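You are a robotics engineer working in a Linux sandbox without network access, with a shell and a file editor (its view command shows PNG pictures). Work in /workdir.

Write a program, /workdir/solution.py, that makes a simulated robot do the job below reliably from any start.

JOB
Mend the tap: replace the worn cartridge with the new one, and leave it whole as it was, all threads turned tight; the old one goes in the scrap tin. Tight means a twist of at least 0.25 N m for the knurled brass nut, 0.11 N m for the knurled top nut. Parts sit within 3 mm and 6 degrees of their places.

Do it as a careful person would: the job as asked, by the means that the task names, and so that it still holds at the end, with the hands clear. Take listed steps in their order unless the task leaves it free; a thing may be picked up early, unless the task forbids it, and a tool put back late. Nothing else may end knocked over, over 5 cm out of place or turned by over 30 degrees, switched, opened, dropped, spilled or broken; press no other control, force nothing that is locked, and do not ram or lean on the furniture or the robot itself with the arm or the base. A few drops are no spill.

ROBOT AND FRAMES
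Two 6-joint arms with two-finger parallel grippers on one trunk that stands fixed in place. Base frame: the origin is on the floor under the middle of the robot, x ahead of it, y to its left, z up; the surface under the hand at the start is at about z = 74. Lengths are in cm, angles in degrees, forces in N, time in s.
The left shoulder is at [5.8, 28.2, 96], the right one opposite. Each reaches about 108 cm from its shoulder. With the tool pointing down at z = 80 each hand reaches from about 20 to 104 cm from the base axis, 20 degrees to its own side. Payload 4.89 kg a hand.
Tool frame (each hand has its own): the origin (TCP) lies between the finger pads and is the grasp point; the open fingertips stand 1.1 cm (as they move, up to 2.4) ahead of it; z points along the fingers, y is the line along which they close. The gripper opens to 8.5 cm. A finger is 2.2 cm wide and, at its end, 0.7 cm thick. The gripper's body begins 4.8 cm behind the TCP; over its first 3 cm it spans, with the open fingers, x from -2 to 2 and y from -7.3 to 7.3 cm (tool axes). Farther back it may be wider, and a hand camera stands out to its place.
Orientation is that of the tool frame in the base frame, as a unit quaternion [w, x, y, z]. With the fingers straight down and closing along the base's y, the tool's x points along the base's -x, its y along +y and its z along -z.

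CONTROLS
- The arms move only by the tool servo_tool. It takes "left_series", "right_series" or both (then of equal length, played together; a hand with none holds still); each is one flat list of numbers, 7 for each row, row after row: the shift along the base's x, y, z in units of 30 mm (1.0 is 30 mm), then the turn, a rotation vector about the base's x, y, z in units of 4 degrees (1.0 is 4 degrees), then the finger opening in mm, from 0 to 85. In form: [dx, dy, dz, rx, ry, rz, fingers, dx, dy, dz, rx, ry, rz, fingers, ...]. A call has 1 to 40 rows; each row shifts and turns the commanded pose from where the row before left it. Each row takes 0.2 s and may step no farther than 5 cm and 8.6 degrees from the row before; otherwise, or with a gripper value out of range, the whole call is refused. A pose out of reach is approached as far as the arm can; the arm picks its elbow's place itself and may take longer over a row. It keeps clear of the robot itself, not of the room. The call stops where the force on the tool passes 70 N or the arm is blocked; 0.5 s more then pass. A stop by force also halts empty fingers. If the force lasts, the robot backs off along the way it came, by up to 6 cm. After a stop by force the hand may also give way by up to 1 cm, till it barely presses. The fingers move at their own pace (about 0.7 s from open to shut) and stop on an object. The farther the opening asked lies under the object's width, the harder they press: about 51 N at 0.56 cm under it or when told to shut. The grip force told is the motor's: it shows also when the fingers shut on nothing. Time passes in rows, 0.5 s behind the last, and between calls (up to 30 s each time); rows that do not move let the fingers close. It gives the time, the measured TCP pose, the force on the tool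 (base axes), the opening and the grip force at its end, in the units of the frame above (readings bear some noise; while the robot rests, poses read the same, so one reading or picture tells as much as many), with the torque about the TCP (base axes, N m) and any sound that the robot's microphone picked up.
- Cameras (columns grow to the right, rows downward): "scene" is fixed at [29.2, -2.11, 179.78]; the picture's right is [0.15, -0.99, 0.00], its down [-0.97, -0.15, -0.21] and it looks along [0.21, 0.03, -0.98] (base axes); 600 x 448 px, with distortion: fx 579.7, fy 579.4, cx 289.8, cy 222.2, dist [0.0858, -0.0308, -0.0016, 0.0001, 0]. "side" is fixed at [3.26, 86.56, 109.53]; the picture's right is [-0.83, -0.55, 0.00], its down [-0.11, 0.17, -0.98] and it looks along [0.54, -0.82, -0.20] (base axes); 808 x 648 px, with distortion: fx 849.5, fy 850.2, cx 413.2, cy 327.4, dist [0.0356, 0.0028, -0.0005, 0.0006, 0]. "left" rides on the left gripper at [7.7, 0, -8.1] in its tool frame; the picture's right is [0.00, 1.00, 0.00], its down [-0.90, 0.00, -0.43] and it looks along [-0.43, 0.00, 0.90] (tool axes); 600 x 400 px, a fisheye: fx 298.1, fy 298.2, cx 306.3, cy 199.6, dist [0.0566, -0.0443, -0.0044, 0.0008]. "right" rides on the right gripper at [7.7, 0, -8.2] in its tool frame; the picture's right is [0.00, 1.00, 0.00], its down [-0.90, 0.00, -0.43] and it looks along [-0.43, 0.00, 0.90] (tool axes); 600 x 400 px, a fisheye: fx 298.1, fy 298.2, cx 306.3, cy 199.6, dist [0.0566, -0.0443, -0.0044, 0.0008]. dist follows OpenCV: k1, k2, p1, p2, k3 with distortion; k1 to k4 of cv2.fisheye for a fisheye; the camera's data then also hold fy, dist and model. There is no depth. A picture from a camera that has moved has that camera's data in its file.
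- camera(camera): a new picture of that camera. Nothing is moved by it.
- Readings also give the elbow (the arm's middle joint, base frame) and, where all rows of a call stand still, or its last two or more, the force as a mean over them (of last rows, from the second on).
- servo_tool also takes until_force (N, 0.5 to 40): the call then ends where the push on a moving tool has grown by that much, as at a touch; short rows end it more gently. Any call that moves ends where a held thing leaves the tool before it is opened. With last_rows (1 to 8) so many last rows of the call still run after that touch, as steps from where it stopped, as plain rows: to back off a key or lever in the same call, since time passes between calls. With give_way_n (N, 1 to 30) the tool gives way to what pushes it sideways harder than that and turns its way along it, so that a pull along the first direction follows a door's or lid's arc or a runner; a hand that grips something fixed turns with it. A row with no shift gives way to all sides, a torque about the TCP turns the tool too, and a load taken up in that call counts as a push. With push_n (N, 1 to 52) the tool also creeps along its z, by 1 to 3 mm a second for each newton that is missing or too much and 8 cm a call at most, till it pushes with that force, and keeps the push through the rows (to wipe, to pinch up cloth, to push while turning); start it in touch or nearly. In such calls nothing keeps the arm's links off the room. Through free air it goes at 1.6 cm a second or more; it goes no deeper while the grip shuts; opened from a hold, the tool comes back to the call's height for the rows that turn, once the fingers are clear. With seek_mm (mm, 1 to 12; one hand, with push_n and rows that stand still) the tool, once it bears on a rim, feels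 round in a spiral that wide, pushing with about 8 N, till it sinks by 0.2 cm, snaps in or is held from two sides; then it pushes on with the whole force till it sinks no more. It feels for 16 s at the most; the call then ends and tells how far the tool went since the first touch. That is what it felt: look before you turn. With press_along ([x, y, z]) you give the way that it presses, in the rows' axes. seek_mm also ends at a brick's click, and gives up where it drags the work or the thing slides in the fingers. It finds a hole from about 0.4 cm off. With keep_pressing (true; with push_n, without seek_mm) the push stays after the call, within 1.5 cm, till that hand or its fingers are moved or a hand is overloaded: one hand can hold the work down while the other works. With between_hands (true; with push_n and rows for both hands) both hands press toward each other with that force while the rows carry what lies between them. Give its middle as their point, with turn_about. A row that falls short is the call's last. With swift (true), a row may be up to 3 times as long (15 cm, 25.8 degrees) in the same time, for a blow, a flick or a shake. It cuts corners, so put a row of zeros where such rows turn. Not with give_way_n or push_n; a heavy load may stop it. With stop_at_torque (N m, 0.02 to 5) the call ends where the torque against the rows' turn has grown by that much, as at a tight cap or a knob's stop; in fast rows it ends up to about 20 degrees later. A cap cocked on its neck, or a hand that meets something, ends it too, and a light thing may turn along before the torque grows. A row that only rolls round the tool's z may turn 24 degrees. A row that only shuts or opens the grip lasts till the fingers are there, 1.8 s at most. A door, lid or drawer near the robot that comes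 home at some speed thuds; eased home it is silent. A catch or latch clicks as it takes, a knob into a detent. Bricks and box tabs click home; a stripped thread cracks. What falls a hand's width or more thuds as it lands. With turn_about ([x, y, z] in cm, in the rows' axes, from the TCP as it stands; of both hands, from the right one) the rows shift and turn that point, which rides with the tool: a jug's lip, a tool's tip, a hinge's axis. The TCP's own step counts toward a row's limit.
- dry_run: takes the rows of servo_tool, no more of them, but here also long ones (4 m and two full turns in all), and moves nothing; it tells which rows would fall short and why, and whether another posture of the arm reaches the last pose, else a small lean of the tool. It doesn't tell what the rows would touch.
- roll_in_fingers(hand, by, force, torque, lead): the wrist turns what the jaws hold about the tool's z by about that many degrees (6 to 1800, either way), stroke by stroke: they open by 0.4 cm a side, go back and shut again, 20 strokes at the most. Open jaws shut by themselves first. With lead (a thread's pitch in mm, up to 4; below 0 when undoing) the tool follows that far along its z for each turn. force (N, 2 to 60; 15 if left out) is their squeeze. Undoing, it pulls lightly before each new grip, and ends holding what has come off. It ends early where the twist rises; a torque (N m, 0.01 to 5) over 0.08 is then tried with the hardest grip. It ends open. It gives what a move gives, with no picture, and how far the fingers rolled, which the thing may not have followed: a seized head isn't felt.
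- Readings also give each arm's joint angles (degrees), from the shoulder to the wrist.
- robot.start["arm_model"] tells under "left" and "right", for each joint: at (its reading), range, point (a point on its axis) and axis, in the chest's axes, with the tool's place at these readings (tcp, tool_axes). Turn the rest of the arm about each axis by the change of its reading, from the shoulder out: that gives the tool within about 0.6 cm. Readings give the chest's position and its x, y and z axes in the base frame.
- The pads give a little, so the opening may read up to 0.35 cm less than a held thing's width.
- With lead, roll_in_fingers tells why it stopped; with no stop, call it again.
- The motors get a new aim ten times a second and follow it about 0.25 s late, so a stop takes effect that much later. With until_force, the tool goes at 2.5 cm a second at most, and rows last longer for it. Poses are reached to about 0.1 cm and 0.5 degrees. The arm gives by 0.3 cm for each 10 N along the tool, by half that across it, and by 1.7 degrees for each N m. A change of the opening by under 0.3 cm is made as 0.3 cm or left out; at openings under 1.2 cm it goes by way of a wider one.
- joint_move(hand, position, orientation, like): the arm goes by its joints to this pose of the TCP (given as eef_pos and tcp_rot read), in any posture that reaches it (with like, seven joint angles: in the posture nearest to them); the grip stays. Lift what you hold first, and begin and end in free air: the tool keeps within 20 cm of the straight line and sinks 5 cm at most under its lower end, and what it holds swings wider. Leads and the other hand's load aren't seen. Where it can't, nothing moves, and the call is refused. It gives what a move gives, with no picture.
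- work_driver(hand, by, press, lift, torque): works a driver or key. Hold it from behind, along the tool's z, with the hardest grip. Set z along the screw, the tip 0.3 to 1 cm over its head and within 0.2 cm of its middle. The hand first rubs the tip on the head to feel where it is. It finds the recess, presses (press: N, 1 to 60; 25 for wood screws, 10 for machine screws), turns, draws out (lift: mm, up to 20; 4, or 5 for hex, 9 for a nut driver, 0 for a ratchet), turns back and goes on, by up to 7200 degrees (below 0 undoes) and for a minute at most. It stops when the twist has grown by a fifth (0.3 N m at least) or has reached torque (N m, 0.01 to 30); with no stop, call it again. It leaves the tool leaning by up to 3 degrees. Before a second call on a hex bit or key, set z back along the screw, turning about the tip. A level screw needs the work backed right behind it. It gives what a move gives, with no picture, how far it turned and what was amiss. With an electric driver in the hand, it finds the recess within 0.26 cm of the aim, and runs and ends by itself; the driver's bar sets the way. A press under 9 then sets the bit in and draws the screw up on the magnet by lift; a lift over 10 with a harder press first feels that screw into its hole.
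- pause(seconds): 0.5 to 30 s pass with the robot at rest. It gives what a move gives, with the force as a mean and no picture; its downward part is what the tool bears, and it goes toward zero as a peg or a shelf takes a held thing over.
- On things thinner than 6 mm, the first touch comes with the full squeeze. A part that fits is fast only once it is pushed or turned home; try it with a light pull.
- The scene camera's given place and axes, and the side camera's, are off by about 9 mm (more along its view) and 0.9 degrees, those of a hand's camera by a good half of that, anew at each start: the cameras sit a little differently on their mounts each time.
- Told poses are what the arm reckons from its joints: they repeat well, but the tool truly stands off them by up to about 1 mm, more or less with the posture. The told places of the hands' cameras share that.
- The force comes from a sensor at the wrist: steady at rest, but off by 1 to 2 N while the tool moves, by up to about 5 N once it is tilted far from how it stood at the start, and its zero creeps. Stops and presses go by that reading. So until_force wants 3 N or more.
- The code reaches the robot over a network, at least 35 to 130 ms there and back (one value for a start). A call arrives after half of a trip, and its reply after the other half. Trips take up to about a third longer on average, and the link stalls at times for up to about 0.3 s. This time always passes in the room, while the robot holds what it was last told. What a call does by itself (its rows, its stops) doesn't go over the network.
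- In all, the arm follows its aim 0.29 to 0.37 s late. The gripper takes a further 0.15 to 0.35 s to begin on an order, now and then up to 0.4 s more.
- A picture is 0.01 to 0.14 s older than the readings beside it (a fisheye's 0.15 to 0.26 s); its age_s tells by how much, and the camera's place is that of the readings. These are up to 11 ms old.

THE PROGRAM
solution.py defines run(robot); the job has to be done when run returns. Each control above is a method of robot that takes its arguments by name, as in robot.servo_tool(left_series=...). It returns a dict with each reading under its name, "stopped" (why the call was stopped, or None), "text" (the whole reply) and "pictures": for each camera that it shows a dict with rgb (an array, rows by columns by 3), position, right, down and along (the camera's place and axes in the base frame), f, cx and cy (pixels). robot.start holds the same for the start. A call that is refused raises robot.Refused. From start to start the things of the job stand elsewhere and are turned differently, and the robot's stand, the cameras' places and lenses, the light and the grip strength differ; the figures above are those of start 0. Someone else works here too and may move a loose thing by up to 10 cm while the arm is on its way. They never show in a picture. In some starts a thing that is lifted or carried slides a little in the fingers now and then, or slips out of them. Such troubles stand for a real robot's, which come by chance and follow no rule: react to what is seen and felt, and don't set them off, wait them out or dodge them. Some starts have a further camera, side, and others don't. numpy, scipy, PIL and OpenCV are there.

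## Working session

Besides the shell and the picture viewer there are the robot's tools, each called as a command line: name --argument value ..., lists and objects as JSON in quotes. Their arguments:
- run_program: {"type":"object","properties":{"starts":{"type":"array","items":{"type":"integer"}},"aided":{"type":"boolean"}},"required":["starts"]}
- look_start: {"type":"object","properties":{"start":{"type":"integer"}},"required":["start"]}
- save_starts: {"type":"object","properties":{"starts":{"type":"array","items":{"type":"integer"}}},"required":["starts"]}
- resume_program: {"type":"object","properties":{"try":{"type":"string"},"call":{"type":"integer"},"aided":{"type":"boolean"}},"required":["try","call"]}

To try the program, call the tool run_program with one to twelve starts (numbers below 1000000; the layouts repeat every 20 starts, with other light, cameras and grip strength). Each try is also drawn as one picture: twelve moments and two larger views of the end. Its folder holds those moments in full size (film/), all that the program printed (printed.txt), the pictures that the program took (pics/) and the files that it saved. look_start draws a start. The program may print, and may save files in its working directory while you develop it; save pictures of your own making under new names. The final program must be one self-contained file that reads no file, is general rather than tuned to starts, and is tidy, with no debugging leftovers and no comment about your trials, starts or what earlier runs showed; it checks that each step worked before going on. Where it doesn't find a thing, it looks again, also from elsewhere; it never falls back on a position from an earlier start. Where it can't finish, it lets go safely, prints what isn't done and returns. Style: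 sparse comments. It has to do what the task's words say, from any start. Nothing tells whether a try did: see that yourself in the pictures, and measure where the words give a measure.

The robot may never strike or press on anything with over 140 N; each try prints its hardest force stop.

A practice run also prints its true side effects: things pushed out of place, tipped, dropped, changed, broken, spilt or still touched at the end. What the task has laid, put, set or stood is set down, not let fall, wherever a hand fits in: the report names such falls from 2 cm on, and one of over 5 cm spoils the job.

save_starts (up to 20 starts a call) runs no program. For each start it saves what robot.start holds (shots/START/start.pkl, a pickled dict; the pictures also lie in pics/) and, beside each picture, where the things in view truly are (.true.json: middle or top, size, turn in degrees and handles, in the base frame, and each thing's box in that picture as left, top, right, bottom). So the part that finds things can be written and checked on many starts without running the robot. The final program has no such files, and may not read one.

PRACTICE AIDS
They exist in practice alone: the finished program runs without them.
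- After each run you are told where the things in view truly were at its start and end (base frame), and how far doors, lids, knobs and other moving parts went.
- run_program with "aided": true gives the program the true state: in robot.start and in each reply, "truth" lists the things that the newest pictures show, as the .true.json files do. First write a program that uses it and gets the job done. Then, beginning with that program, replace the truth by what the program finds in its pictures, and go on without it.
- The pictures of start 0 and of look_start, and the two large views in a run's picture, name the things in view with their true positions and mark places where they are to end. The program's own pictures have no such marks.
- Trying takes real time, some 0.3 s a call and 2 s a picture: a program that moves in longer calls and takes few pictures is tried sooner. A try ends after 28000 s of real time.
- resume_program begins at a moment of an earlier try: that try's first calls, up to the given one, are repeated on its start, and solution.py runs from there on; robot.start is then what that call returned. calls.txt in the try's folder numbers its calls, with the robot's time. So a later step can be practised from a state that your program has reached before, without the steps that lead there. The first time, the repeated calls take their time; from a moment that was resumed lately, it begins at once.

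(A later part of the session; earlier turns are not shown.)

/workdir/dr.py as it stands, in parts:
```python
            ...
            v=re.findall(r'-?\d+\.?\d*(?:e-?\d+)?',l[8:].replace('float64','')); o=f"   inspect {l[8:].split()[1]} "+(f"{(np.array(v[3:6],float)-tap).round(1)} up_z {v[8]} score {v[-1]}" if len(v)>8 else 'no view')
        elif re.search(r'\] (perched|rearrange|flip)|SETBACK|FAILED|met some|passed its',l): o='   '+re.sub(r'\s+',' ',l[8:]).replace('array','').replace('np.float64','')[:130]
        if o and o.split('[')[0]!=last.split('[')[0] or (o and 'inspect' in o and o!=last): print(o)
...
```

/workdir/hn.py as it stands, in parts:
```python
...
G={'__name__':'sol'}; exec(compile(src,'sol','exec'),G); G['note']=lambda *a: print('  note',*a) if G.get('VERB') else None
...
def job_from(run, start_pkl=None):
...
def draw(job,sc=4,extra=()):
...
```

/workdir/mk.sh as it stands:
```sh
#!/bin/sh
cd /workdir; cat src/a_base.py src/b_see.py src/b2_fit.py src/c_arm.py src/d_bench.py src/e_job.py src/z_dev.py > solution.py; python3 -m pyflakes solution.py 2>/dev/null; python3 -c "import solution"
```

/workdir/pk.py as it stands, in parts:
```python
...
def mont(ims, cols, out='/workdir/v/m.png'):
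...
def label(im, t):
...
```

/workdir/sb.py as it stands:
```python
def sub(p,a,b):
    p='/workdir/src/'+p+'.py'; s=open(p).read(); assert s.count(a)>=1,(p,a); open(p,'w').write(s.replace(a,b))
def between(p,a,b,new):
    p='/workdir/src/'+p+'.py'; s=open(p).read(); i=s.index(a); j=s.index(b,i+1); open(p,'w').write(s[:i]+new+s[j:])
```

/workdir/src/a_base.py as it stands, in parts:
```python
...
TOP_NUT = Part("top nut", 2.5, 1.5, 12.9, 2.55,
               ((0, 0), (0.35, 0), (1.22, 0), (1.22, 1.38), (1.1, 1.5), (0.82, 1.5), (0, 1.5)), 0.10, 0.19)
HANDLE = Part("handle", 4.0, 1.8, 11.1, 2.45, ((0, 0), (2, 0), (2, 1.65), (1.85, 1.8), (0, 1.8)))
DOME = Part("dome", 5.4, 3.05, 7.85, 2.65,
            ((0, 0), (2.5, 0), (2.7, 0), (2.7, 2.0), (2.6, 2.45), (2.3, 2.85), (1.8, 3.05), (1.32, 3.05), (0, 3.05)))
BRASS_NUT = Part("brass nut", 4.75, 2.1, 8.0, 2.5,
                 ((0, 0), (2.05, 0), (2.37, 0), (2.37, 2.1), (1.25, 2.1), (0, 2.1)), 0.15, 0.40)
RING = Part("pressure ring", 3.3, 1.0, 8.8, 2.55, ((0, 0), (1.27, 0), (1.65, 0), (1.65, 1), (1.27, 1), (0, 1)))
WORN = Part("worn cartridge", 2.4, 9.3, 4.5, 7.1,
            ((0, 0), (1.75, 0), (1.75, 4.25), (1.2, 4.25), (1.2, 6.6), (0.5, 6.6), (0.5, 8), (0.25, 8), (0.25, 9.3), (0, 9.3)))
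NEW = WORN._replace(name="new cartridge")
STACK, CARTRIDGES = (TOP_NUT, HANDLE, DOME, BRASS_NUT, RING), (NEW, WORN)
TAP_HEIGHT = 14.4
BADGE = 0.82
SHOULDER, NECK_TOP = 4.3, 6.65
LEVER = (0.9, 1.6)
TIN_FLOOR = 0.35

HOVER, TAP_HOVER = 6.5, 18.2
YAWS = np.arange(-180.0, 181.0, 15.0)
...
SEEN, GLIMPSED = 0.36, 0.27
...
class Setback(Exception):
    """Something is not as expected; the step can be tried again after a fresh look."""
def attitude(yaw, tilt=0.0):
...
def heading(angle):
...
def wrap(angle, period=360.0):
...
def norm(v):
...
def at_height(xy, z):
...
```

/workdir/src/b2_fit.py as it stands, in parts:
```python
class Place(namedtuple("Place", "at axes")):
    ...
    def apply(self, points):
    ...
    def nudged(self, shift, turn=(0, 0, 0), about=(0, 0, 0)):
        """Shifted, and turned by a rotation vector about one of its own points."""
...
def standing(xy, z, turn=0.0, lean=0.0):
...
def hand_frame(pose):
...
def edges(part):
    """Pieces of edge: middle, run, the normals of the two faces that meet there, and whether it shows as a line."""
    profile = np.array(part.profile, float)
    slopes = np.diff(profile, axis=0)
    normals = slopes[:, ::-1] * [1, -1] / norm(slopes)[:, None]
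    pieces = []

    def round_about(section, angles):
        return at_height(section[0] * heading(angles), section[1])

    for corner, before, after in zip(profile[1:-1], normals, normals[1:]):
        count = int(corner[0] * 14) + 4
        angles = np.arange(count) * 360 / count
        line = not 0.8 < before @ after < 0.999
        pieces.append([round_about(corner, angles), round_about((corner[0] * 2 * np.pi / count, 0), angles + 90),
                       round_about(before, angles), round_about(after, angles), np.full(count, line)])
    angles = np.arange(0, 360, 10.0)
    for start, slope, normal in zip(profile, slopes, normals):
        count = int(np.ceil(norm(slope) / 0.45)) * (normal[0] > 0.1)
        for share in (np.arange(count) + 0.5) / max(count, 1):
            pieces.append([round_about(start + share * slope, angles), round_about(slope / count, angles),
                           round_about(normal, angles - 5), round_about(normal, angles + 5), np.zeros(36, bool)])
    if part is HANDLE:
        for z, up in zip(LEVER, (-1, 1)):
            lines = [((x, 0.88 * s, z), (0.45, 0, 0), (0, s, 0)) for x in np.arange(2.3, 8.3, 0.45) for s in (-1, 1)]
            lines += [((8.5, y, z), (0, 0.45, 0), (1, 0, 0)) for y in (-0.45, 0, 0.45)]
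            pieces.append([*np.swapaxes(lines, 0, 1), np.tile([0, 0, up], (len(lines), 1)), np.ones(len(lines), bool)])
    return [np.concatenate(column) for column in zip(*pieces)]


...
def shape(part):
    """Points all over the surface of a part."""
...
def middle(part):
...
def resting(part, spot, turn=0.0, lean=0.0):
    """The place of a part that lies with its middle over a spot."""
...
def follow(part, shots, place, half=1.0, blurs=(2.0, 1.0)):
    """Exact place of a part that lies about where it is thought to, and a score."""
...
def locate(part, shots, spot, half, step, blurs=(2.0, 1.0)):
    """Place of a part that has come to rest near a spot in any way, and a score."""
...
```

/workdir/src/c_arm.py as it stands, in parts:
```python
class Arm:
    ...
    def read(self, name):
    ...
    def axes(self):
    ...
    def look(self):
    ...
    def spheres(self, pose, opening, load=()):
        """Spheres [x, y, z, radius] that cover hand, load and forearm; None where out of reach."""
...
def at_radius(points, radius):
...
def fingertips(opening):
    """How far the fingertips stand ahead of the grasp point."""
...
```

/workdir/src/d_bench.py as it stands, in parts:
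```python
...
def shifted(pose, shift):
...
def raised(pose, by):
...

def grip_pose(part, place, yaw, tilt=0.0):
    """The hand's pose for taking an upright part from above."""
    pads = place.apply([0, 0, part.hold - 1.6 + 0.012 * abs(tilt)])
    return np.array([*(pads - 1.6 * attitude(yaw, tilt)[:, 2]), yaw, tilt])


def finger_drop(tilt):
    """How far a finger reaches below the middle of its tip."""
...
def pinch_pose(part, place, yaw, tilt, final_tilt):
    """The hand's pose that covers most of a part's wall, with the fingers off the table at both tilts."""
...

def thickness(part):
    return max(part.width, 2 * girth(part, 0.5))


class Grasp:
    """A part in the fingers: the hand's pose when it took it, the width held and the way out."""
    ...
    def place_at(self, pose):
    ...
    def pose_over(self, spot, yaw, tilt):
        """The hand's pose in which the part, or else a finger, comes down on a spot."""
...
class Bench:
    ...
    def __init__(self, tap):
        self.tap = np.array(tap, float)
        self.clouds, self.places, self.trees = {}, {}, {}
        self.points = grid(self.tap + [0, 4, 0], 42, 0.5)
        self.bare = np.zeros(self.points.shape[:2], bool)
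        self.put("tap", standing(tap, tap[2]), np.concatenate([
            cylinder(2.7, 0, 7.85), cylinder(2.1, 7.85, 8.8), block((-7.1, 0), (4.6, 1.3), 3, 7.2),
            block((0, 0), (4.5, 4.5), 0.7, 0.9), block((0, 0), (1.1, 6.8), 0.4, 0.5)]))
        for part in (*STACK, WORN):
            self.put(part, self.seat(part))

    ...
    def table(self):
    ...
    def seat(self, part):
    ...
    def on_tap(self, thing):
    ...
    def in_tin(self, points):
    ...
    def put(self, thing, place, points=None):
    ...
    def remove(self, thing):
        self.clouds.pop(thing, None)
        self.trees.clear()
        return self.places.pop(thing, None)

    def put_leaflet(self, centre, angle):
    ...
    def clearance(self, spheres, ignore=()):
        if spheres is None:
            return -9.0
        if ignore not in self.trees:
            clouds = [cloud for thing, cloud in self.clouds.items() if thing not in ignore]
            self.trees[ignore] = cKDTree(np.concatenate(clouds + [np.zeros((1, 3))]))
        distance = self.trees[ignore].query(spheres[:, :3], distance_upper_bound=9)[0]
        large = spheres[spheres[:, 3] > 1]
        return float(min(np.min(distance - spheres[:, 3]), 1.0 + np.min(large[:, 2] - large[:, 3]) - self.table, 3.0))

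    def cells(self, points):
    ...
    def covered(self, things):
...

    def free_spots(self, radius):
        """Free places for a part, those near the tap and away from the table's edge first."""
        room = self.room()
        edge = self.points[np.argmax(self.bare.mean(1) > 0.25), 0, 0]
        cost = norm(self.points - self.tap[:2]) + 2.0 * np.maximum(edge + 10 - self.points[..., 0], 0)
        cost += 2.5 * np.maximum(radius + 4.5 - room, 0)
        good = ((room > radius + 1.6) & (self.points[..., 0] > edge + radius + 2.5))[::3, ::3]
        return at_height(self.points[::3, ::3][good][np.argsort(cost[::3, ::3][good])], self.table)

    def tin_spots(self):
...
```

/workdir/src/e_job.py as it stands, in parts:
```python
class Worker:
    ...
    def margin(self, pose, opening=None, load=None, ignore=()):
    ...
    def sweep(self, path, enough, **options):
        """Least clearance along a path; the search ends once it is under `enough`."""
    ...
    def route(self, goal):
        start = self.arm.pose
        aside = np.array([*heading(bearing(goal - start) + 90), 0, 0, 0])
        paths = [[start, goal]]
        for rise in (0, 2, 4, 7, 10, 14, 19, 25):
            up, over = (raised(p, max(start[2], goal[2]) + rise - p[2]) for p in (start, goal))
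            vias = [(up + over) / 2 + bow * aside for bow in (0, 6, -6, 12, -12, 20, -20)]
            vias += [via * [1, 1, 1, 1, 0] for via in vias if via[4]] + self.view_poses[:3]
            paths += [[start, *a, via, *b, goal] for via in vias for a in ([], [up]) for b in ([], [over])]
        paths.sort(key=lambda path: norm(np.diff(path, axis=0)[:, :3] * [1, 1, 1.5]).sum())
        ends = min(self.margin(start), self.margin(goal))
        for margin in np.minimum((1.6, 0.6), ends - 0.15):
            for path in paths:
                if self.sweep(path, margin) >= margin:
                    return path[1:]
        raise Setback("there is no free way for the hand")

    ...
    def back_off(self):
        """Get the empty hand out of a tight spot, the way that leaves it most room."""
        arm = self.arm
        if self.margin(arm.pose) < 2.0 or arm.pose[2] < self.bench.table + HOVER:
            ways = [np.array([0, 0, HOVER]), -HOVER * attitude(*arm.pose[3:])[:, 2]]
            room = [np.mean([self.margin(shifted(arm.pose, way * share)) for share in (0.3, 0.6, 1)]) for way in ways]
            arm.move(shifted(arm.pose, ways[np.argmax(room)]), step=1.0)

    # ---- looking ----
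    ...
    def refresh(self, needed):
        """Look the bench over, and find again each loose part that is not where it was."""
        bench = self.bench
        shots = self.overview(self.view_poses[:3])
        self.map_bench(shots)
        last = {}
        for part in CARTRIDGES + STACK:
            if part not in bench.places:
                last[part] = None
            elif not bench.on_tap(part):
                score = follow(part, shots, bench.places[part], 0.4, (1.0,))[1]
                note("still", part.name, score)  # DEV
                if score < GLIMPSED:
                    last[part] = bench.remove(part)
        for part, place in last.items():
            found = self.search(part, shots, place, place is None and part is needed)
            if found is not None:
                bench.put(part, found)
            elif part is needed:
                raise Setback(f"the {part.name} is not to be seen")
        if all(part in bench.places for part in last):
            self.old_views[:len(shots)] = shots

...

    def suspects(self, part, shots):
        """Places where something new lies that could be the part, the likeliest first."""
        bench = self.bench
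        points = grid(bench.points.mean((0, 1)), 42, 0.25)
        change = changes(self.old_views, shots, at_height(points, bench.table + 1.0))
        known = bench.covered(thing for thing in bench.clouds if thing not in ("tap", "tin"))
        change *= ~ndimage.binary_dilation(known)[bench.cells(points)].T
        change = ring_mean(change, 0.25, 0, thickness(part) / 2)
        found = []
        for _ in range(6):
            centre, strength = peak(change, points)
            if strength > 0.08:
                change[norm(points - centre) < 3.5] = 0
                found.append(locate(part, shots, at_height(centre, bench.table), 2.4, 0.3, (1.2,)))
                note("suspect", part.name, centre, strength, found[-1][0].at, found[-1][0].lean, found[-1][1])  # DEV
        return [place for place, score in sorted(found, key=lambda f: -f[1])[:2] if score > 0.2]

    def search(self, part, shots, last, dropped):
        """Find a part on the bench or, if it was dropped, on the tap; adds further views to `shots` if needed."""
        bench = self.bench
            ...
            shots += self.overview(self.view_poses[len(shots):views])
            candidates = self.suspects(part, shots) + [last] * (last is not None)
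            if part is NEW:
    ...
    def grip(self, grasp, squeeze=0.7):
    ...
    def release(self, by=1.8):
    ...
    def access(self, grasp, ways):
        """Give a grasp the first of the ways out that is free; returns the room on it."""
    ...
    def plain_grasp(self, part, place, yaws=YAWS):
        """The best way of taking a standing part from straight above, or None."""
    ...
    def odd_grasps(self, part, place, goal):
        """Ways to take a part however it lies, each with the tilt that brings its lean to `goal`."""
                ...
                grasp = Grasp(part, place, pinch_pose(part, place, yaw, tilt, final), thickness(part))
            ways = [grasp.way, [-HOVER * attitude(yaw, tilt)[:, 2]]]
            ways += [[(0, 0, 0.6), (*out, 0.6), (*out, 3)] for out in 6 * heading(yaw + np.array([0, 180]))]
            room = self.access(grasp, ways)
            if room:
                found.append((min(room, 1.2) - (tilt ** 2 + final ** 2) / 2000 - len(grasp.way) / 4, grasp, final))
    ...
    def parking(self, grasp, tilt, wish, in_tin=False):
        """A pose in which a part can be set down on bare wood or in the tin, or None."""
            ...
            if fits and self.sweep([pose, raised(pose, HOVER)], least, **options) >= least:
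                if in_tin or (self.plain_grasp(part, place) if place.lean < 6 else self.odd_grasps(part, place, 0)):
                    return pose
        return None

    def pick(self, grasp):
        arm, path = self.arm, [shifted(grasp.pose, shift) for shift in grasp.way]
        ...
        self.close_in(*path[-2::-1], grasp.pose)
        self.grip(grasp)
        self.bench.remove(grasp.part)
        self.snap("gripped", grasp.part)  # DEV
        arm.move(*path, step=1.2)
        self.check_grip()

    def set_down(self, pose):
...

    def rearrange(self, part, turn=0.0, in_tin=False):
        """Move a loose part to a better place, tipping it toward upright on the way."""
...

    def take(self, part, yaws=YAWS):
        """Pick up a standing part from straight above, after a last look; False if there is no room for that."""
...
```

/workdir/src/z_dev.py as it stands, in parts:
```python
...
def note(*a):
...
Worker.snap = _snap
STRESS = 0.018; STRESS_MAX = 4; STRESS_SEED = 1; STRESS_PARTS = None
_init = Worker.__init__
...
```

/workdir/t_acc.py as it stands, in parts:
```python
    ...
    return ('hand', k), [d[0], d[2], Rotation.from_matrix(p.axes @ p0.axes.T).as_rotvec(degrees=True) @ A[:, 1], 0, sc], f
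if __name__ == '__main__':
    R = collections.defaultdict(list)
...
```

View /workdir/v/m.png

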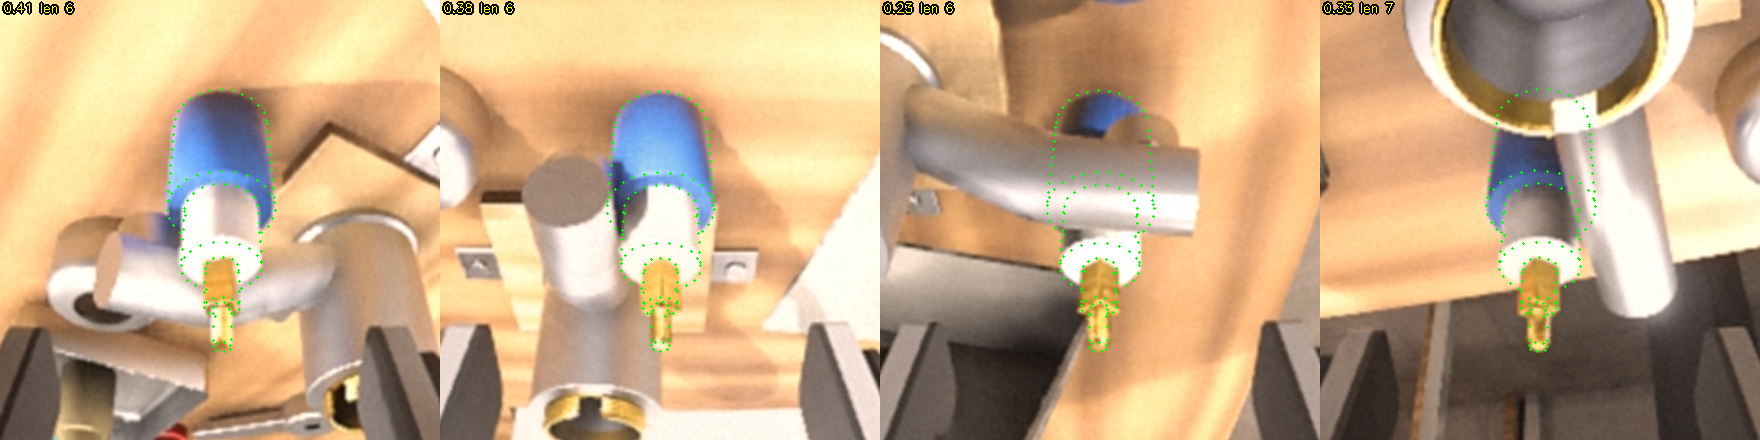

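```bash
cd /workdir && python3 - <<'E'
from sb import *
sub('z_dev','STRESS = 0.018;','STRESS = 0.0;')
sub('a_base','''STACK, CARTRIDGES = (TOP_NUT, HANDLE, DOME, BRASS_NUT, RING), (NEW, WORN)
''','''STACK, CARTRIDGES = (TOP_NUT, HANDLE, DOME, BRASS_NUT, RING), (NEW, WORN)
PARTS = CARTRIDGES + STACK
''')
sub('a_base','LEVER = (0.9, 1.6)','LEVER, LEVER_TIP = (0.9, 1.6), 8.5')
sub('b2_fit','((8.5, y, z), (0, 0.45, 0)','((LEVER_TIP, y, z), (0, 0.45, 0)')
sub('d_bench','self.clouds, self.places, self.trees = {}, {}, {}','self.clouds, self.places, self.former, self.trees = {}, {}, {}, {}')
sub('d_bench','''        self.clouds.pop(thing, None)
        self.trees.clear()
        return self.places.pop(thing, None)
''','''        self.former[thing] = [] if self.on_tap(thing) or thing not in self.places else [self.places[thing]]
        self.places.pop(thing, None)
        self.clouds.pop(thing, None)
        self.trees.clear()
''')
between('e_job','        last = {}\n','    def suspects','''        missing = [part for part in PARTS if part not in bench.places]
        for part in PARTS:
            if part not in missing and not bench.on_tap(part):
                score = follow(part, shots, bench.places[part], 0.4, (1.0,))[1]
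                note("still", part.name, score)  # DEV
                if score < GLIMPSED:
                    bench.remove(part)
        for part in PARTS:
            if part not in bench.places:
                found = self.search(part, shots, part in missing and part is needed)
                if found is not None:
                    bench.put(part, found)
                elif part is needed:
                    raise Setback(f"the {part.name} is not to be seen")
        if all(part in bench.places for part in PARTS):
            self.old_views[:len(shots)] = shots

    def can_see(self, pose, spot):
        sight = np.linspace(hand_frame(pose).apply(CAMERA), spot, 14)[:-2]
        return self.margin(pose) > 1.6 and self.bench.clearance(at_radius(sight, 1.1), PARTS) > 0

    def close_looks(self, spot):
        """Pictures of a spot from up to four sides."""
        self.arm.opening = 6.0
        shots = []
        for side in (-90, 0, 90, 165):
            poses = [np.array([*(spot - distance * attitude(side + turn, tilt)[:, 2]), side + turn, tilt])
                     for distance in (9, 13, 18, 24) for tilt in (20, 0, -20) for turn in (0, 30, -30)]
            pose = next((pose for pose in poses if self.can_see(pose, spot)), None)
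            if pose is not None:
                self.go(pose)
                shots.append(self.arm.look())
        return shots

    def inspect(self, part, place, least=SEEN):
        """Exact place of a part that lies near the given one, or None."""
        spot = at_height(place.apply(middle(part)), self.bench.table)
        shots = self.close_looks(spot + [0, 0, 1.5])
        spot[2] += TIN_FLOOR * self.bench.in_tin(spot)
        place, score = locate(part, shots, spot, 1.8, 0.2) if shots else (None, 0)
        note("inspect", part.name, spot, place and (place.at, place.axes[:, 2], place.turn), score)  # DEV
        if score < least - 0.04 * (part in CARTRIDGES):
            return None
        return resting(part, at_height(place.apply(middle(part)), spot[2]), place.turn) if place.lean < 6 else place

''')
sub('e_job','def search(self, part, shots, last, dropped):','def search(self, part, shots, dropped):')
sub('e_job','candidates = self.suspects(part, shots) + [last] * (last is not None)','candidates = self.suspects(part, shots) + bench.former.get(part, [])')
sub('a_base','HOVER, TAP_HOVER','CAMERA = (7.7, 0, -8.2)\nHOVER, TAP_HOVER')
sub('e_job','''        self.grip(grasp)
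        self.bench.remove(grasp.part)
        self.snap("gripped", grasp.part)  # DEV
''','''        self.bench.remove(grasp.part)
        self.grip(grasp, squeeze)
        self.snap("gripped", grasp.part)  # DEV
''')
sub('e_job','def pick(self, grasp):','def pick(self, grasp, squeeze=0.7):')
sub('e_job','''            ways = [grasp.way, [-HOVER * attitude(yaw, tilt)[:, 2]]]
            ways += [[(0, 0, 0.6), (*out, 0.6), (*out, 3)] for out in 6 * heading(yaw + np.array([0, 180]))]
            room = self.access(grasp, ways)
''','''            room = self.access(grasp, ways_out(grasp.pose))
''')
sub('d_bench','def thickness(part):','''def ways_out(pose):
    """Ways to take a hand out from a pose: up, backward, or low along the table."""
    level = [[(0, 0, 0.6), (*out, 0.6), (*out, 3)] for out in 6 * heading(pose[3] + np.array([0, 180]))]
    return [[(0, 0, HOVER)], [-HOVER * attitude(*pose[3:])[:, 2]], *level]


def thickness(part):''')
sub('e_job','''                if in_tin or (self.plain_grasp(part, place) if place.lean < 6 else self.odd_grasps(part, place, 0)):
                    return pose
        return None
''','''                if in_tin or self.is_handy(part, place):
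                    return pose
        return None

    def is_handy(self, part, place):
        """Whether a part in this place could be taken, or tipped further toward upright."""
        if place.lean < 6:
            return self.plain_grasp(part, place) is not None
        if part is HANDLE and place.lean > 135:
            return bool(self.hub_grasps(place))
        return bool(self.odd_grasps(part, place, 90 * (place.lean > 135)))

    def hub_grasps(self, place):
        """Ways to take the upturned handle with the hand leaning away from its lever."""
        grasps = [Grasp(HANDLE, place, pinch_pose(HANDLE, place, wrap(place.turn + 180 * (tilt < 0)), tilt, tilt))
                  for tilt in (-45, 45, -35, 35)]
        return [grasp for grasp in grasps if self.access(grasp, ways_out(grasp.pose))]
''')
between('e_job','    def rearrange(','    def take(self','''    def tip_up(self, part, place, turn, in_tin=False):
        """Move a loose part to a better place, tipping it toward upright on the way; False if there is no room."""
        goals = [0] if place.lean < 45 else [0, 90] if place.lean < 135 else [180] if part is HANDLE else [90, 180]
        for goal in goals:
            for grasp, tilt in self.odd_grasps(part, place, goal)[:4]:
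                pose = self.parking(grasp, tilt, grasp.pose[3] + turn, in_tin)
                if pose is not None:
                    note("rearrange", part.name, goal, grasp.pose, grasp.way, pose)  # DEV
                    self.pick(grasp)
                    self.set_down(pose)
                    return True
        return False

    def turn_over(self, place):
        """Stand the upturned handle on the tip of its lever and swing the hub down about that tip."""
        for grasp in self.hub_grasps(place):
            yaw, tilt = grasp.pose[3], grasp.pose[4] - np.copysign(90, grasp.pose[4])
            upright = standing((0, 0), 0, place.turn + 180)
            final = Grasp(HANDLE, upright, pinch_pose(HANDLE, upright, yaw, tilt, tilt))
            pose = self.parking(final, tilt, yaw)
            if pose is None:
                continue
            lever = final.place_at(pose).axes[:, 0] * [1, 1, 0]
            swing = [LEVER_TIP * (np.sin(angle) * lever + [0, 0, 1 - np.cos(angle)]) for angle in np.radians(range(8, 73, 8))]
            start = grasp.pose_over(final.place_at(pose).at + LEVER_TIP * lever, *pose[3:])
            if self.sweep([raised(start, 3.5), start, *(shifted(start, -way) for way in swing)], 0.3, opening=grasp.opening) < 0.3:
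                continue
            note("flip", grasp.pose, grasp.way, start, pose)  # DEV
            self.pick(grasp, 0.3)
            self.go(raised(start, 3.5))
            self.snap("carried", HANDLE)  # DEV
            miss = self.lower(start[2], 6.0, below=1.5)
            start = raised(self.arm.pose, -0.15)
            self.arm.move(*(shifted(start, -way) for way in swing), until_force=30)
            note("swung", miss, self.arm.pose - start, self.arm.force, self.arm.gap)  # DEV
            self.snap("swung", HANDLE)  # DEV
            self.release()
            self.bench.put(HANDLE, final.place_at(pose))
            self.arm.move(raised(self.arm.pose, HOVER), step=1.5)
            return True
        return False

    def drag(self, part):
        """Draw a part that the fingers cannot get round toward the open, with the fingertips on top of it."""
        arm, bench = self.arm, self.bench
        cloud, centre = bench.clouds[part], bench.places[part].apply(middle(part))
        spots = bench.tin_spots()[:1] if bench.in_tin(centre) else bench.free_spots(2.5)
        ways = sorted(at_height(spots - centre, 0.0), key=norm)[:120:3]
        body = at_radius(cloud[::3], 0.1)
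        least = min(0.2, bench.clearance(body, PARTS) - 0.15)
        ways = [way * min(1, 6 / norm(way)) for way in ways if norm(way) > 1]
        ways = [way for way in ways
                if all(bench.clearance(body + [*(share * way), 0], PARTS) >= least for share in np.linspace(0, 1, 7))]
        tops = [point for point in cloud if point[2] > cloud[norm((cloud - point)[:, :2]) < 1.2, 2].max() - 0.1]
        tops.sort(key=lambda point: norm((point - centre)[:2]))
        for tilt, top, way, yaw in product((0, -20, 20, -40, 40), tops[::len(tops) // 12 + 1], ways[:3], YAWS[::2]):
            along = attitude(yaw, tilt)[:, 2]
            pose = raised(np.array([*(top - fingertips(0) * along), yaw, tilt]), finger_drop(tilt))
            path = [shifted(pose, -4 * along), raised(pose, 1), pose, shifted(pose, way), shifted(pose, way - 4 * along)]
            if self.sweep(path, 0.3, opening=0.0, ignore=(part,)) > 0.3:
                note("drag", part.name, pose, way)  # DEV
                arm.opening = 0.0
                self.go(path[0], trim=True)
                self.close_in(path[1])
                self.lower(pose[2], below=0.8, step=0.15)
                arm.move(raised(arm.pose, -0.15), rest=1)
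                arm.move(shifted(arm.pose, way), step=0.4, until_force=15)
                moved = at_height(arm.pose[:3] - pose[:3], 0.0)
                bench.put(part, bench.places[part].nudged(moved))
                arm.move(shifted(arm.pose, -4 * along), step=1.0)
                return True
        return False

    def rearrange(self, part, turn=0.0, in_tin=False):
        place = self.inspect(part, self.bench.places[part], (SEEN + GLIMPSED) / 2)
        if place is None:
            self.bench.remove(part)
            raise Setback(f"the {part.name} is not where it was")
        self.bench.put(part, place)
        if not (in_tin and self.tip_up(part, place, turn, in_tin)
                or part is HANDLE and place.lean > 135 and self.turn_over(place)
                or self.tip_up(part, place, turn)
                or self.drag(part)):
            raise Setback(f"the hand cannot get at the {part.name}")

''')
sub('d_bench','''        large = spheres[spheres[:, 3] > 1]
        return float(min(np.min(distance - spheres[:, 3]), 1.0 + np.min(large[:, 2] - large[:, 3]) - self.table, 3.0))''','''        over_table = (spheres[:, 2] - spheres[:, 3] + 1.0 - self.table)[spheres[:, 3] > 1]
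        return float(min(np.min(distance - spheres[:, 3]), np.min(over_table, initial=3.0)))''')
E
./mk.sh
cat > t_plan.py <<'E'
# offline: random resting places, is there a plan to get the part upright and handy?
import sys, time
from hn import *
RUNS='017_0 018_1 018_2 019_3 018_4 017_5 019_6 019_7 016_8 017_9 019_10 018_12 018_13 018_14 018_15 019_16 019_17 019_18 019_19'.split()
seed=int(sys.argv[1]); N=int(sys.argv[2]); only=sys.argv[3:] 
rng=np.random.default_rng(seed); log=[]
class Sim(Job):
    def snap(s,*a): pass
    def inspect(s,part,place,least=0): return resting(part,at_height(place.apply(middle(part)),s.bench.table+TIN_FLOOR*s.bench.in_tin(place.at)),place.turn) if place.lean<6 else place
    def go(s,goal,trim=False):
        if s.margin(goal)<0.1: raise Setback('no room')
        s.route(goal); s.arm.pose=np.array(goal,float)
    def check_grip(s): pass
    def close_in(s,*p): s.arm.pose=np.array(p[-1])
    def lower(s,z,*a,**k): s.arm.pose[2]=z; return 0.0
def fake(arm):
    def move(*g,**k): arm.pose=np.array(g[-1],float)
    arm.move=move; arm.send=lambda *a,**k:None
G['note']=lambda *a: log.append(a[0]+(str(a[2]) if a[0]=='rearrange' else ''))
for run in RUNS[seed%2::2]:
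    job,_=job_from(run); job.__class__=Sim; b=job.bench; fake(job.arm); job.arm.pose=job.view_poses[1].copy()
    for part in STACK:
        g=Grasp(part,b.places[part],grip_pose(part,b.places[part],15)); b.remove(part); b.put(part,g.place_at(job.parking(g,0,15)))
    b.remove(WORN); b.put(WORN,standing(b.tin_spots()[0],b.table+TIN_FLOOR))
    base=dict(b.places)
    for k in range(N):
        part=PARTS[rng.integers(7)]
        if only and part.name.split()[0] not in only: part=[p for p in PARTS if p.name.split()[0]==only[0]][0]
        for p in PARTS: b.put(p,base[p])
        b.remove(part)
        if part is not WORN and part is not NEW: b.put(NEW,b.seat(NEW))
        while True:
            lean=90 if part in CARTRIDGES else rng.choice([0,180,180,90] if part not in (HANDLE,RING) else [0,180] if part is HANDLE else [0,0,90])
            xy=b.tap[:2]+rng.normal(0,9,2); z=b.table+TIN_FLOOR*b.in_tin(at_height(xy,74))
            if np.abs(xy-b.tap[:2]).max()<4.3: z=b.table+0.9
            pl=resting(part,at_height(xy,z),rng.uniform(-180,180),lean); pts=pl.apply(shape(part))
            if b.clearance(at_radius(pts+[0,0,0.25*(z>74.5)],0.0))>0.22 and abs(pts[:,0]-b.tap[0]).max()<17.3: break
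        b.put(part,pl); log.clear(); t=time.time(); res='loop'; job.arm.pose=job.view_poses[1].copy(); job.grasp=None
        try:
            for i in range(6):
                if (b.in_tin(b.clouds[part]) if part is WORN else job.plain_grasp(part,b.places[part])): res='ok'; break
                job.arm.pose=job.view_poses[1].copy(); job.rearrange(part,0,part is WORN)
        except Setback as e: res=str(e)
        print(run,part.name,'lean',lean,(xy-b.tap[:2]).round(1),round(pl.turn),log,res,'%.0fs'%(time.time()-t),flush=True)
E
(timeout 560 python3 t_plan.py 0 8 > v/p0.txt 2>&1 &) ; timeout 560 python3 t_plan.py 1 8 > v/p1.txt 2>&1; sleep 5; cat v/p0.txt v/p1.txt | wc -l; cat v/p0.txt v/p1.txt | grep -c " ok "; cat v/p0.txt v/p1.txt | grep -v " ok "; cat v/p0.txt v/p1.txt | grep " ok " | grep "drag\|flip"
```

```text
152
105
017_0 brass nut lean 0 [ 3.3 11.7] 83 [] the hand cannot get at the brass nut 1s
017_0 handle lean 0 [3.2 8.1] -42 [] the hand cannot get at the handle 1s
017_0 handle lean 180 [13.6 12.1] 122 [] the hand cannot get at the handle 1s
017_0 dome lean 0 [14.3 11.9] -49 [] the hand cannot get at the dome 1s
018_2 top nut lean 180 [5.7 5.2] -98 [] the hand cannot get at the top nut 1s
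018_2 brass nut lean 90 [7.6 0.7] -93 ['drag', 'drag', 'drag', 'drag', 'drag', 'drag'] loop 2s
018_2 handle lean 0 [ 3.2 11.9] 46 [] the hand cannot get at the handle 0s
018_2 brass nut lean 180 [6.6 7.3] 180 [] the hand cannot get at the brass nut 1s
018_4 brass nut lean 180 [-5.8  6.6] -149 [] the hand cannot get at the brass nut 1s
018_4 handle lean 0 [ 7.5 10.8] 12 [] the hand cannot get at the handle 1s
019_10 top nut lean 0 [0.9 8. ] -91 [] the hand cannot get at the top nut 1s
018_13 new cartridge lean 90 [12.6  2.6] -81 ['drag', 'drag', 'drag', 'drag', 'drag', 'drag'] loop 4s
018_13 worn cartridge lean 90 [4.9 8.3] 102 ['drag', 'drag', 'drag', 'drag', 'drag', 'rearrange90', 'set down'] loop 3s
018_13 brass nut lean 0 [-8.6 -0.9] -91 [] the hand cannot get at the brass nut 1s
018_15 top nut lean 0 [ 5.2 21.5] -175 [] the hand cannot get at the top nut 0s
018_15 handle lean 0 [ 1.4 15.4] -168 ['drag', 'drag', 'drag', 'drag', 'drag', 'drag'] loop 3s
019_17 handle lean 180 [3.5 3.3] -38 [] the hand cannot get at the handle 1s
019_17 new cartridge lean 90 [-5.   7.1] -180 [] the hand cannot get at the new cartridge 1s
019_19 handle lean 180 [ 4.4 14.5] 107 ['drag', 'rearrange180'] there is no free way for the hand 3s
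019_19 pressure ring lean 90 [ 1.7 25.9] 7 [] the hand cannot get at the pressure ring 0s
018_1 handle lean 180 [ 2.  19.1] -136 [] the hand cannot get at the handle 1s
018_1 brass nut lean 90 [ 2.3 11. ] 142 [] the hand cannot get at the brass nut 1s
018_1 worn cartridge lean 90 [8.  6.1] -121 [] the hand cannot get at the worn cartridge 1s
018_1 worn cartridge lean 90 [ 6. 11.] 16 [] the hand cannot get at the worn cartridge 1s
019_3 top nut lean 180 [ 5.3 -7.6] 113 ['rearrange180', 'set down', 'rearrange90'] there is no free way for the hand 13s
017_5 brass nut lean 180 [ 5.7 11.9] -34 [] the hand cannot get at the brass nut 1s
017_5 brass nut lean 180 [  8.7 -24.4] 46 ['drag', 'rearrange90'] there is no free way for the hand 4s
017_5 worn cartridge lean 90 [  1.8 -14.5] 87 ['drag', 'drag', 'drag', 'drag', 'drag', 'drag'] loop 4s
017_5 handle lean 180 [ 6.  16.1] 153 [] the hand cannot get at the handle 1s
017_5 brass nut lean 180 [2.9 8.6] -126 [] the hand cannot get at the brass nut 1s
019_7 worn cartridge lean 90 [-5.8 -8.2] -151 [] the hand cannot get at the worn cartridge 0s
019_7 dome lean 90 [  4.3 -12. ] -116 ['drag', 'drag', 'drag', 'drag', 'drag', 'drag'] loop 2s
019_7 worn cartridge lean 90 [7.6 3.7] 120 ['drag', 'drag', 'drag', 'drag', 'rearrange90', 'set down', 'rearrange90', 'set down'] loop 6s
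017_9 brass nut lean 180 [9.  3.6] 131 ['rearrange180', 'set down', 'rearrange90'] there is no free way for the hand 3s
017_9 top nut lean 90 [ 9.  11.4] 100 [] the hand cannot get at the top nut 1s
018_12 worn cartridge lean 90 [  2.4 -11.2] 63 ['drag', 'drag', 'drag', 'drag', 'drag', 'drag'] loop 3s
018_12 handle lean 180 [10.8  8.9] -179 ['drag'] there is no free way for the hand 2s
018_12 brass nut lean 0 [10.2  4.2] -72 ['rearrange0'] there is no free way for the hand 3s
018_14 handle lean 0 [4.2 8.8] -167 ['drag', 'drag', 'drag', 'drag', 'drag', 'rearrange0', 'set down'] loop 3s
019_16 dome lean 90 [-3.5  9.4] -57 [] the hand cannot get at the dome 1s
019_16 worn cartridge lean 90 [8.6 5.1] 108 ['drag', 'drag', 'drag', 'drag', 'drag', 'drag'] loop 3s
019_16 worn cartridge lean 90 [ 1.8 14.9] -69 [] the hand cannot get at the worn cartridge 1s
019_16 worn cartridge lean 90 [ 4.8 15.5] 71 [] the hand cannot get at the worn cartridge 1s
019_16 worn cartridge lean 90 [7.3 2. ] -89 ['drag', 'drag', 'drag', 'drag', 'drag', 'drag'] loop 2s
019_16 new cartridge lean 90 [11.7 10.4] -61 ['drag', 'drag', 'drag', 'drag', 'drag', 'drag'] loop 2s
019_16 top nut lean 90 [ 0.6 11.1] -60 [] the hand cannot get at the top nut 0s
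019_18 brass nut lean 90 [ 7.4 10. ] 42 [] the hand cannot get at the brass nut 1s
017_0 new cartridge lean 90 [3.6 3.9] 107 ['drag', 'rearrange0', 'set down'] ok 2s
017_0 dome lean 90 [8.4 0.4] -1 ['drag', 'rearrange0', 'set down'] ok 6s
018_2 pressure ring lean 90 [-5.1 -9.3] 22 ['drag', 'rearrange90', 'set down', 'rearrange0', 'set down'] ok 2s
018_2 handle lean 180 [12.4  1.2] -46 ['drag', 'drag', 'rearrange180', 'set down', 'flip', 'swung'] ok 3s
018_4 pressure ring lean 90 [-1.4 -4.2] -147 ['drag', 'drag', 'drag', 'rearrange0', 'set down'] ok 6s
018_4 dome lean 90 [-0.3  9.6] 75 ['drag', 'drag', 'rearrange0', 'set down'] ok 8s
019_6 new cartridge lean 90 [2.7 8.6] 4 ['drag', 'drag', 'drag', 'rearrange0', 'set down'] ok 3s
019_6 handle lean 180 [ 3.2 -3.1] -127 ['drag', 'rearrange180', 'set down', 'flip', 'swung'] ok 3s
016_8 new cartridge lean 90 [0.5 9.9] 10 ['drag', 'drag', 'rearrange0', 'set down'] ok 2s
016_8 worn cartridge lean 90 [-1.2 11.7] -63 ['drag', 'drag', 'drag', 'rearrange90', 'set down'] ok 2s
019_10 top nut lean 90 [ 6.9 -0.5] -150 ['drag', 'drag', 'rearrange90', 'set down', 'rearrange0', 'set down'] ok 2s
019_10 new cartridge lean 90 [-10.8   4.3] -13 ['drag', 'rearrange0', 'set down'] ok 4s
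018_13 brass nut lean 90 [11.7  1.4] 79 ['drag', 'drag', 'drag', 'rearrange90', 'set down', 'rearrange0', 'set down'] ok 3s
018_15 worn cartridge lean 90 [ 6.8 -3.6] -109 ['drag', 'drag', 'rearrange90', 'set down'] ok 1s
018_15 handle lean 180 [ 3.7 -2.6] 76 ['flip', 'swung'] ok 1s
019_17 handle lean 180 [10.7  2.7] 141 ['rearrange180', 'set down', 'flip', 'swung'] ok 1s
019_19 new cartridge lean 90 [-10.6   4.6] 33 ['drag', 'drag', 'rearrange0', 'set down'] ok 3s
019_19 handle lean 0 [9.4 0.1] 127 ['drag', 'rearrange0', 'set down'] ok 1s
018_1 handle lean 180 [-7.4  6.6] 69 ['drag', 'rearrange180', 'set down', 'flip', 'swung'] ok 2s
018_1 pressure ring lean 90 [6.8 2.3] 62 ['drag', 'drag', 'drag', 'rearrange0', 'set down'] ok 2s
019_3 top nut lean 90 [-13.6  15.8] -88 ['drag', 'rearrange90', 'set down', 'rearrange0', 'set down'] ok 5s
019_3 new cartridge lean 90 [ 13.7 -13.7] -49 ['drag', 'rearrange0', 'set down'] ok 5s
019_3 pressure ring lean 90 [-7.6 -2.9] 68 ['drag', 'drag', 'rearrange90', 'set down', 'rearrange0', 'set down'] ok 3s
017_5 handle lean 180 [  2.3 -12.7] 130 ['rearrange180', 'set down', 'flip', 'swung'] ok 2s
017_5 new cartridge lean 90 [7.  1.2] -80 ['drag', 'rearrange90', 'set down', 'rearrange0', 'set down'] ok 3s
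019_7 pressure ring lean 0 [ 8. -0.] 44 ['drag', 'rearrange0', 'set down'] ok 3s
019_7 worn cartridge lean 90 [6.1 9.1] -22 ['drag', 'rearrange90', 'set down'] ok 1s
017_9 worn cartridge lean 90 [ 6.9 -1. ] -77 ['drag', 'drag', 'drag', 'rearrange0', 'set down'] ok 2s
017_9 handle lean 180 [-4.3 17.9] -9 ['rearrange180', 'set down', 'rearrange180', 'set down', 'flip', 'swung'] ok 7s
017_9 handle lean 180 [ 7.8 -6.5] 111 ['rearrange180', 'set down', 'rearrange180', 'set down', 'flip', 'swung'] ok 11s
017_9 handle lean 180 [-4.5 15.7] 142 ['rearrange180', 'set down', 'rearrange180', 'set down', 'flip', 'swung'] ok 7s
017_9 new cartridge lean 90 [ 8.2 -2.5] -179 ['drag', 'rearrange90', 'set down', 'rearrange0', 'set down'] ok 8s
019_16 new cartridge lean 90 [-10.7   4. ] -154 ['drag', 'rearrange90', 'set down', 'rearrange0', 'set down'] ok 3s
019_18 worn cartridge lean 90 [7.  0.2] -103 ['drag', 'drag', 'drag', 'rearrange90', 'set down'] ok 3s
019_18 handle lean 180 [-7.5 -9.1] 177 ['drag', 'drag', 'rearrange180', 'set down', 'flip', 'swung'] ok 1s
019_18 dome lean 180 [ 7.5 -0.2] 58 ['drag', 'rearrange90', 'set down', 'rearrange0', 'set down'] ok 8s
```

```bash
cd /workdir && python3 - <<'E'
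from sb import *
between('e_job','        for rise in (0, 2, 4','        paths.sort','''        exits = [[[]] + [[backed(pose, 10)]] * bool(abs(pose[4]) > 10) for pose in (start, goal)]
        for rise, out, into in product((0, 2, 4, 7, 10, 14, 19, 25), *exits):
            first, last = ([pose, *extra] for pose, extra in ((start, out), (goal, into)))
            up, over = (raised(p, max(first[-1][2], last[-1][2]) + rise - p[2]) for p in (first[-1], last[-1]))
            vias = [(up + over) / 2 + bow * aside for bow in (0, 6, -6, 12, -12, 20, -20)]
            vias += [via * [1, 1, 1, 1, 0] for via in vias if via[4]] + self.view_poses[:3]
            paths += [[*first, *a, via, *b, *last[::-1]] for via in vias for a in ([], [up]) for b in ([], [over])]
''')
sub('e_job','np.minimum((1.6, 0.6), ends - 0.15)','np.unique(np.minimum((1.6, 0.6, 0.25), ends - 0.15))[::-1]')
sub('d_bench','def grip_pose(','''def backed(pose, by):
    return shifted(pose, -by * attitude(*pose[3:])[:, 2])


def grip_pose(''')
between('e_job','        cloud, centre = bench.clouds[part]','    def rearrange(','''        cloud, centre = bench.clouds[part], bench.places[part].apply(middle(part))
        body, openness = at_radius(cloud[::3], 0.1), bench.openness()
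        least = min(0.2, bench.clearance(body, PARTS) - 0.15)
        ways = [way for way in at_height(np.concatenate([length * heading(YAWS[1:]) for length in (3, 6)]), 0.0)
                if openness[bench.cells(centre + way)] > openness[bench.cells(centre)]
                and all(bench.clearance(body + [*(share * way), 0], PARTS) >= least for share in np.linspace(0, 1, 7))]
        ways.sort(key=lambda way: -openness[bench.cells(centre + way)])
        tops = [point for point in cloud if point[2] > cloud[norm((cloud - point)[:, :2]) < 1.2, 2].max() - 0.1]
        tops.sort(key=lambda point: norm((point - centre)[:2]))
        poses = [np.array([*(top + [0, 0, finger_drop(tilt)] - fingertips(0) * attitude(yaw, tilt)[:, 2]), yaw, tilt])
                 for tilt in (0, -20, 20, -40, 40, -60, 60) for top in tops[::len(tops) // 12 + 1] for yaw in YAWS]
        options = dict(opening=0.0, ignore=(part,))
        poses = [pose for pose in poses if self.sweep([pose, raised(pose, 1), backed(pose, 6)], 0.3, **options) > 0.3]
        for way, pose in product(ways, poses):
            if self.sweep([shifted(backed(pose, 6), way), shifted(pose, way), pose], 0.3, **options) > 0.3:
                note("drag", part.name, pose, way)  # DEV
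                arm.opening = 0.0
                self.go(backed(pose, 6), trim=True)
                self.close_in(raised(pose, 1))
                self.lower(pose[2], below=0.8, step=0.15)
                arm.move(raised(arm.pose, -0.15), rest=1)
                arm.move(shifted(arm.pose, way), step=0.4, until_force=15)
                bench.put(part, bench.places[part].nudged(at_height(arm.pose - pose, 0.0)))
                arm.move(backed(arm.pose, 6), step=1.0)
                return True
        return False

''')
between('d_bench','    def free_spots(','        cost = norm','''    def openness(self):
        """For each place, how far it lies from the table's edge and from what cannot be moved."""
        fixed = self.covered(thing for thing in self.clouds if thing not in PARTS)
        return 0.5 * ndimage.distance_transform_edt(~fixed & (self.points[..., 0] > self.edge()))

    def edge(self):
        return self.points[np.argmax(self.bare.mean(1) > 0.25), 0, 0]

    def free_spots(self, radius):
        """Free places for a part, those near the tap and away from the table's edge first."""
        room, edge = self.room(), self.edge()
''')
sub('e_job','''            ways = [np.array([0, 0, HOVER]), -HOVER * attitude(*arm.pose[3:])[:, 2]]
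            room = [np.mean([self.margin(shifted(arm.pose, way * share)) for share in (0.3, 0.6, 1)]) for way in ways]
            arm.move(shifted(arm.pose, ways[np.argmax(room)]), step=1.0)
''','''            way = max((raised, backed), key=lambda way: sum(self.margin(way(arm.pose, by)) for by in (2, 4, HOVER)))
            arm.move(way(arm.pose, HOVER), step=1.0)
''')
E
./mk.sh; (timeout 570 python3 t_plan.py 0 8 > v/p0.txt 2>&1 &) ; timeout 570 python3 t_plan.py 1 8 > v/p1.txt 2>&1; sleep 5; cat v/p0.txt v/p1.txt | wc -l; cat v/p0.txt v/p1.txt | grep -c " ok "; cat v/p0.txt v/p1.txt | grep -v " ok " | sed "s/the hand cannot get at.* \([0-9]*s\)/NO \1/; s/'//g"
```

```text
152
114
017_0 brass nut lean 0 [ 3.3 11.7] 83 [] NO 1s
017_0 handle lean 180 [13.6 12.1] 122 [] NO 1s
017_0 dome lean 0 [14.3 11.9] -49 [] NO 1s
018_2 brass nut lean 90 [7.6 0.7] -93 [drag, drag, drag, drag] NO 5s
018_2 pressure ring lean 90 [-5.1 -9.3] 22 [drag] NO 4s
018_2 handle lean 0 [ 3.2 11.9] 46 [] NO 1s
018_4 handle lean 0 [ 7.5 10.8] 12 [drag, drag, drag, drag] NO 7s
019_6 new cartridge lean 90 [2.7 8.6] 4 [drag, drag] NO 4s
018_13 new cartridge lean 90 [12.6  2.6] -81 [drag] NO 4s
018_13 brass nut lean 90 [11.7  1.4] 79 [drag] NO 3s
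018_13 worn cartridge lean 90 [4.9 8.3] 102 [drag, drag, drag, drag] NO 6s
018_15 top nut lean 0 [ 5.2 21.5] -175 [] NO 0s
018_15 handle lean 0 [ 1.4 15.4] -168 [] NO 1s
019_19 new cartridge lean 90 [-10.6   4.6] 33 [drag, drag] NO 11s
019_19 handle lean 180 [ 4.4 14.5] 107 [drag, rearrange180] there is no free way for the hand 5s
019_19 pressure ring lean 90 [ 1.7 25.9] 7 [] NO 0s
018_1 handle lean 180 [ 2.  19.1] -136 [] NO 1s
018_1 brass nut lean 90 [ 2.3 11. ] 142 [] NO 0s
018_1 worn cartridge lean 90 [ 6. 11.] 16 [drag, drag, drag] NO 3s
019_3 top nut lean 90 [-13.6  15.8] -88 [drag, drag, drag] NO 16s
019_3 new cartridge lean 90 [ 13.7 -13.7] -49 [drag, drag, drag] NO 3s
019_3 pressure ring lean 90 [-7.6 -2.9] 68 [drag, drag] NO 6s
017_5 brass nut lean 180 [ 5.7 11.9] -34 [] NO 1s
017_5 brass nut lean 180 [  8.7 -24.4] 46 [drag, drag] NO 3s
017_5 worn cartridge lean 90 [  1.8 -14.5] 87 [drag, drag, drag, drag, drag] NO 8s
017_5 new cartridge lean 90 [7.  1.2] -80 [drag, drag, drag, drag, drag] NO 7s
017_5 handle lean 180 [ 6.  16.1] 153 [] NO 1s
019_7 worn cartridge lean 90 [-5.8 -8.2] -151 [drag] NO 7s
019_7 dome lean 90 [  4.3 -12. ] -116 [drag, drag, drag] NO 4s
019_7 worn cartridge lean 90 [7.6 3.7] 120 [drag] NO 3s
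017_9 worn cartridge lean 90 [ 6.9 -1. ] -77 [drag, drag, drag, drag, drag] NO 6s
017_9 top nut lean 90 [ 9.  11.4] 100 [] NO 1s
018_12 worn cartridge lean 90 [  2.4 -11.2] 63 [drag, drag, drag, drag, drag] NO 6s
019_16 worn cartridge lean 90 [8.6 5.1] 108 [drag] NO 3s
019_16 worn cartridge lean 90 [ 1.8 14.9] -69 [] NO 1s
019_16 worn cartridge lean 90 [ 4.8 15.5] 71 [] NO 0s
019_16 new cartridge lean 90 [11.7 10.4] -61 [drag] NO 2s
019_16 top nut lean 90 [ 0.6 11.1] -60 [] NO 0s
```

```bash
cd /workdir && cat > t_dbg.py <<'E'
import sys; sys.argv=['x','0','0']
exec(open('t_plan.py').read().split('for run in RUNS')[0])
def setup(run):
    job,_=job_from(run); job.__class__=Sim; b=job.bench; fake(job.arm); job.arm.pose=job.view_poses[1].copy()
    for part in STACK:
        g=Grasp(part,b.places[part],grip_pose(part,b.places[part],15)); b.remove(part); b.put(part,g.place_at(job.parking(g,0,15)))
    b.remove(WORN); b.put(WORN,standing(b.tin_spots()[0],b.table+TIN_FLOOR)); return job
def case(run,part,lean,xy,turn):
    job=setup(run); b=job.bench; b.remove(part)
    if part not in CARTRIDGES: b.put(NEW,b.seat(NEW))
    b.put(part,resting(part,b.tap+[*xy,0],turn,lean)); tr=[]
    try:
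        for i in range(6):
            tr.append(b.places[part].apply(middle(part))); job.arm.pose=job.view_poses[1].copy(); job.rearrange(part,0,part is WORN)
    except Setback as e: print(e)
    pl=b.places[part]; print(run,part.name,b.tap,[(t-b.tap)[:2].round() for t in tr], [len(job.odd_grasps(part,pl,g)) for g in (0,90,180)])
    return pk.label(draw(job,3,[(np.array(tr),(255,255,0)),(b.clouds[part],(255,0,0))])[60:-60,30:-30],run)
if __name__=='__main__':
  pk.mont([case('019_3',NEW,90,(13.7,-13.7),-49),case('017_5',NEW,90,(7,1.2),-80),case('019_3',TOP_NUT,90,(-13.6,15.8),-88),case('019_7',DOME,90,(4.3,-12),-116),case('018_12',WORN,90,(2.4,-11.2),63),case('019_3',RING,90,(-7.6,-2.9),68)],3)
E
python3 t_dbg.py
```

```text
the hand cannot get at the new cartridge
019_3 new cartridge [83.  8. 74.] [array([ 14., -14.]), array([ 12., -19.]), array([ 15., -25.]), array([ 17., -27.])] [0, 0, 0]
the hand cannot get at the new cartridge
017_5 new cartridge [83.  8. 74.] [array([7., 1.]), array([11., -3.]), array([10., -9.]), array([ 10., -15.]), array([ 13., -20.]), array([ 16., -25.])] [0, 0, 0]
the hand cannot get at the top nut
019_3 top nut [83.  8. 74.] [array([-14.,  16.]), array([-8., 19.]), array([-8., 25.]), array([-8., 28.])] [0, 0, 0]
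the hand cannot get at the dome
019_7 dome [83.  8. 74.] [array([  4., -12.]), array([  9., -15.]), array([ 12., -20.]), array([ 12., -23.])] [0, 0, 0]
the hand cannot get at the worn cartridge
018_12 worn cartridge [83.  3. 74.] [array([  2., -11.]), array([  5., -16.]), array([  5., -22.]), array([  5., -28.]), array([  4., -31.]), array([  6., -29.])] [0, 0, 0]
the hand cannot get at the pressure ring
019_3 pressure ring [83.  8. 74.] [array([-8., -3.]), array([-13.,  -6.]), array([-10.,  -7.])] [0, 0, 0]
```

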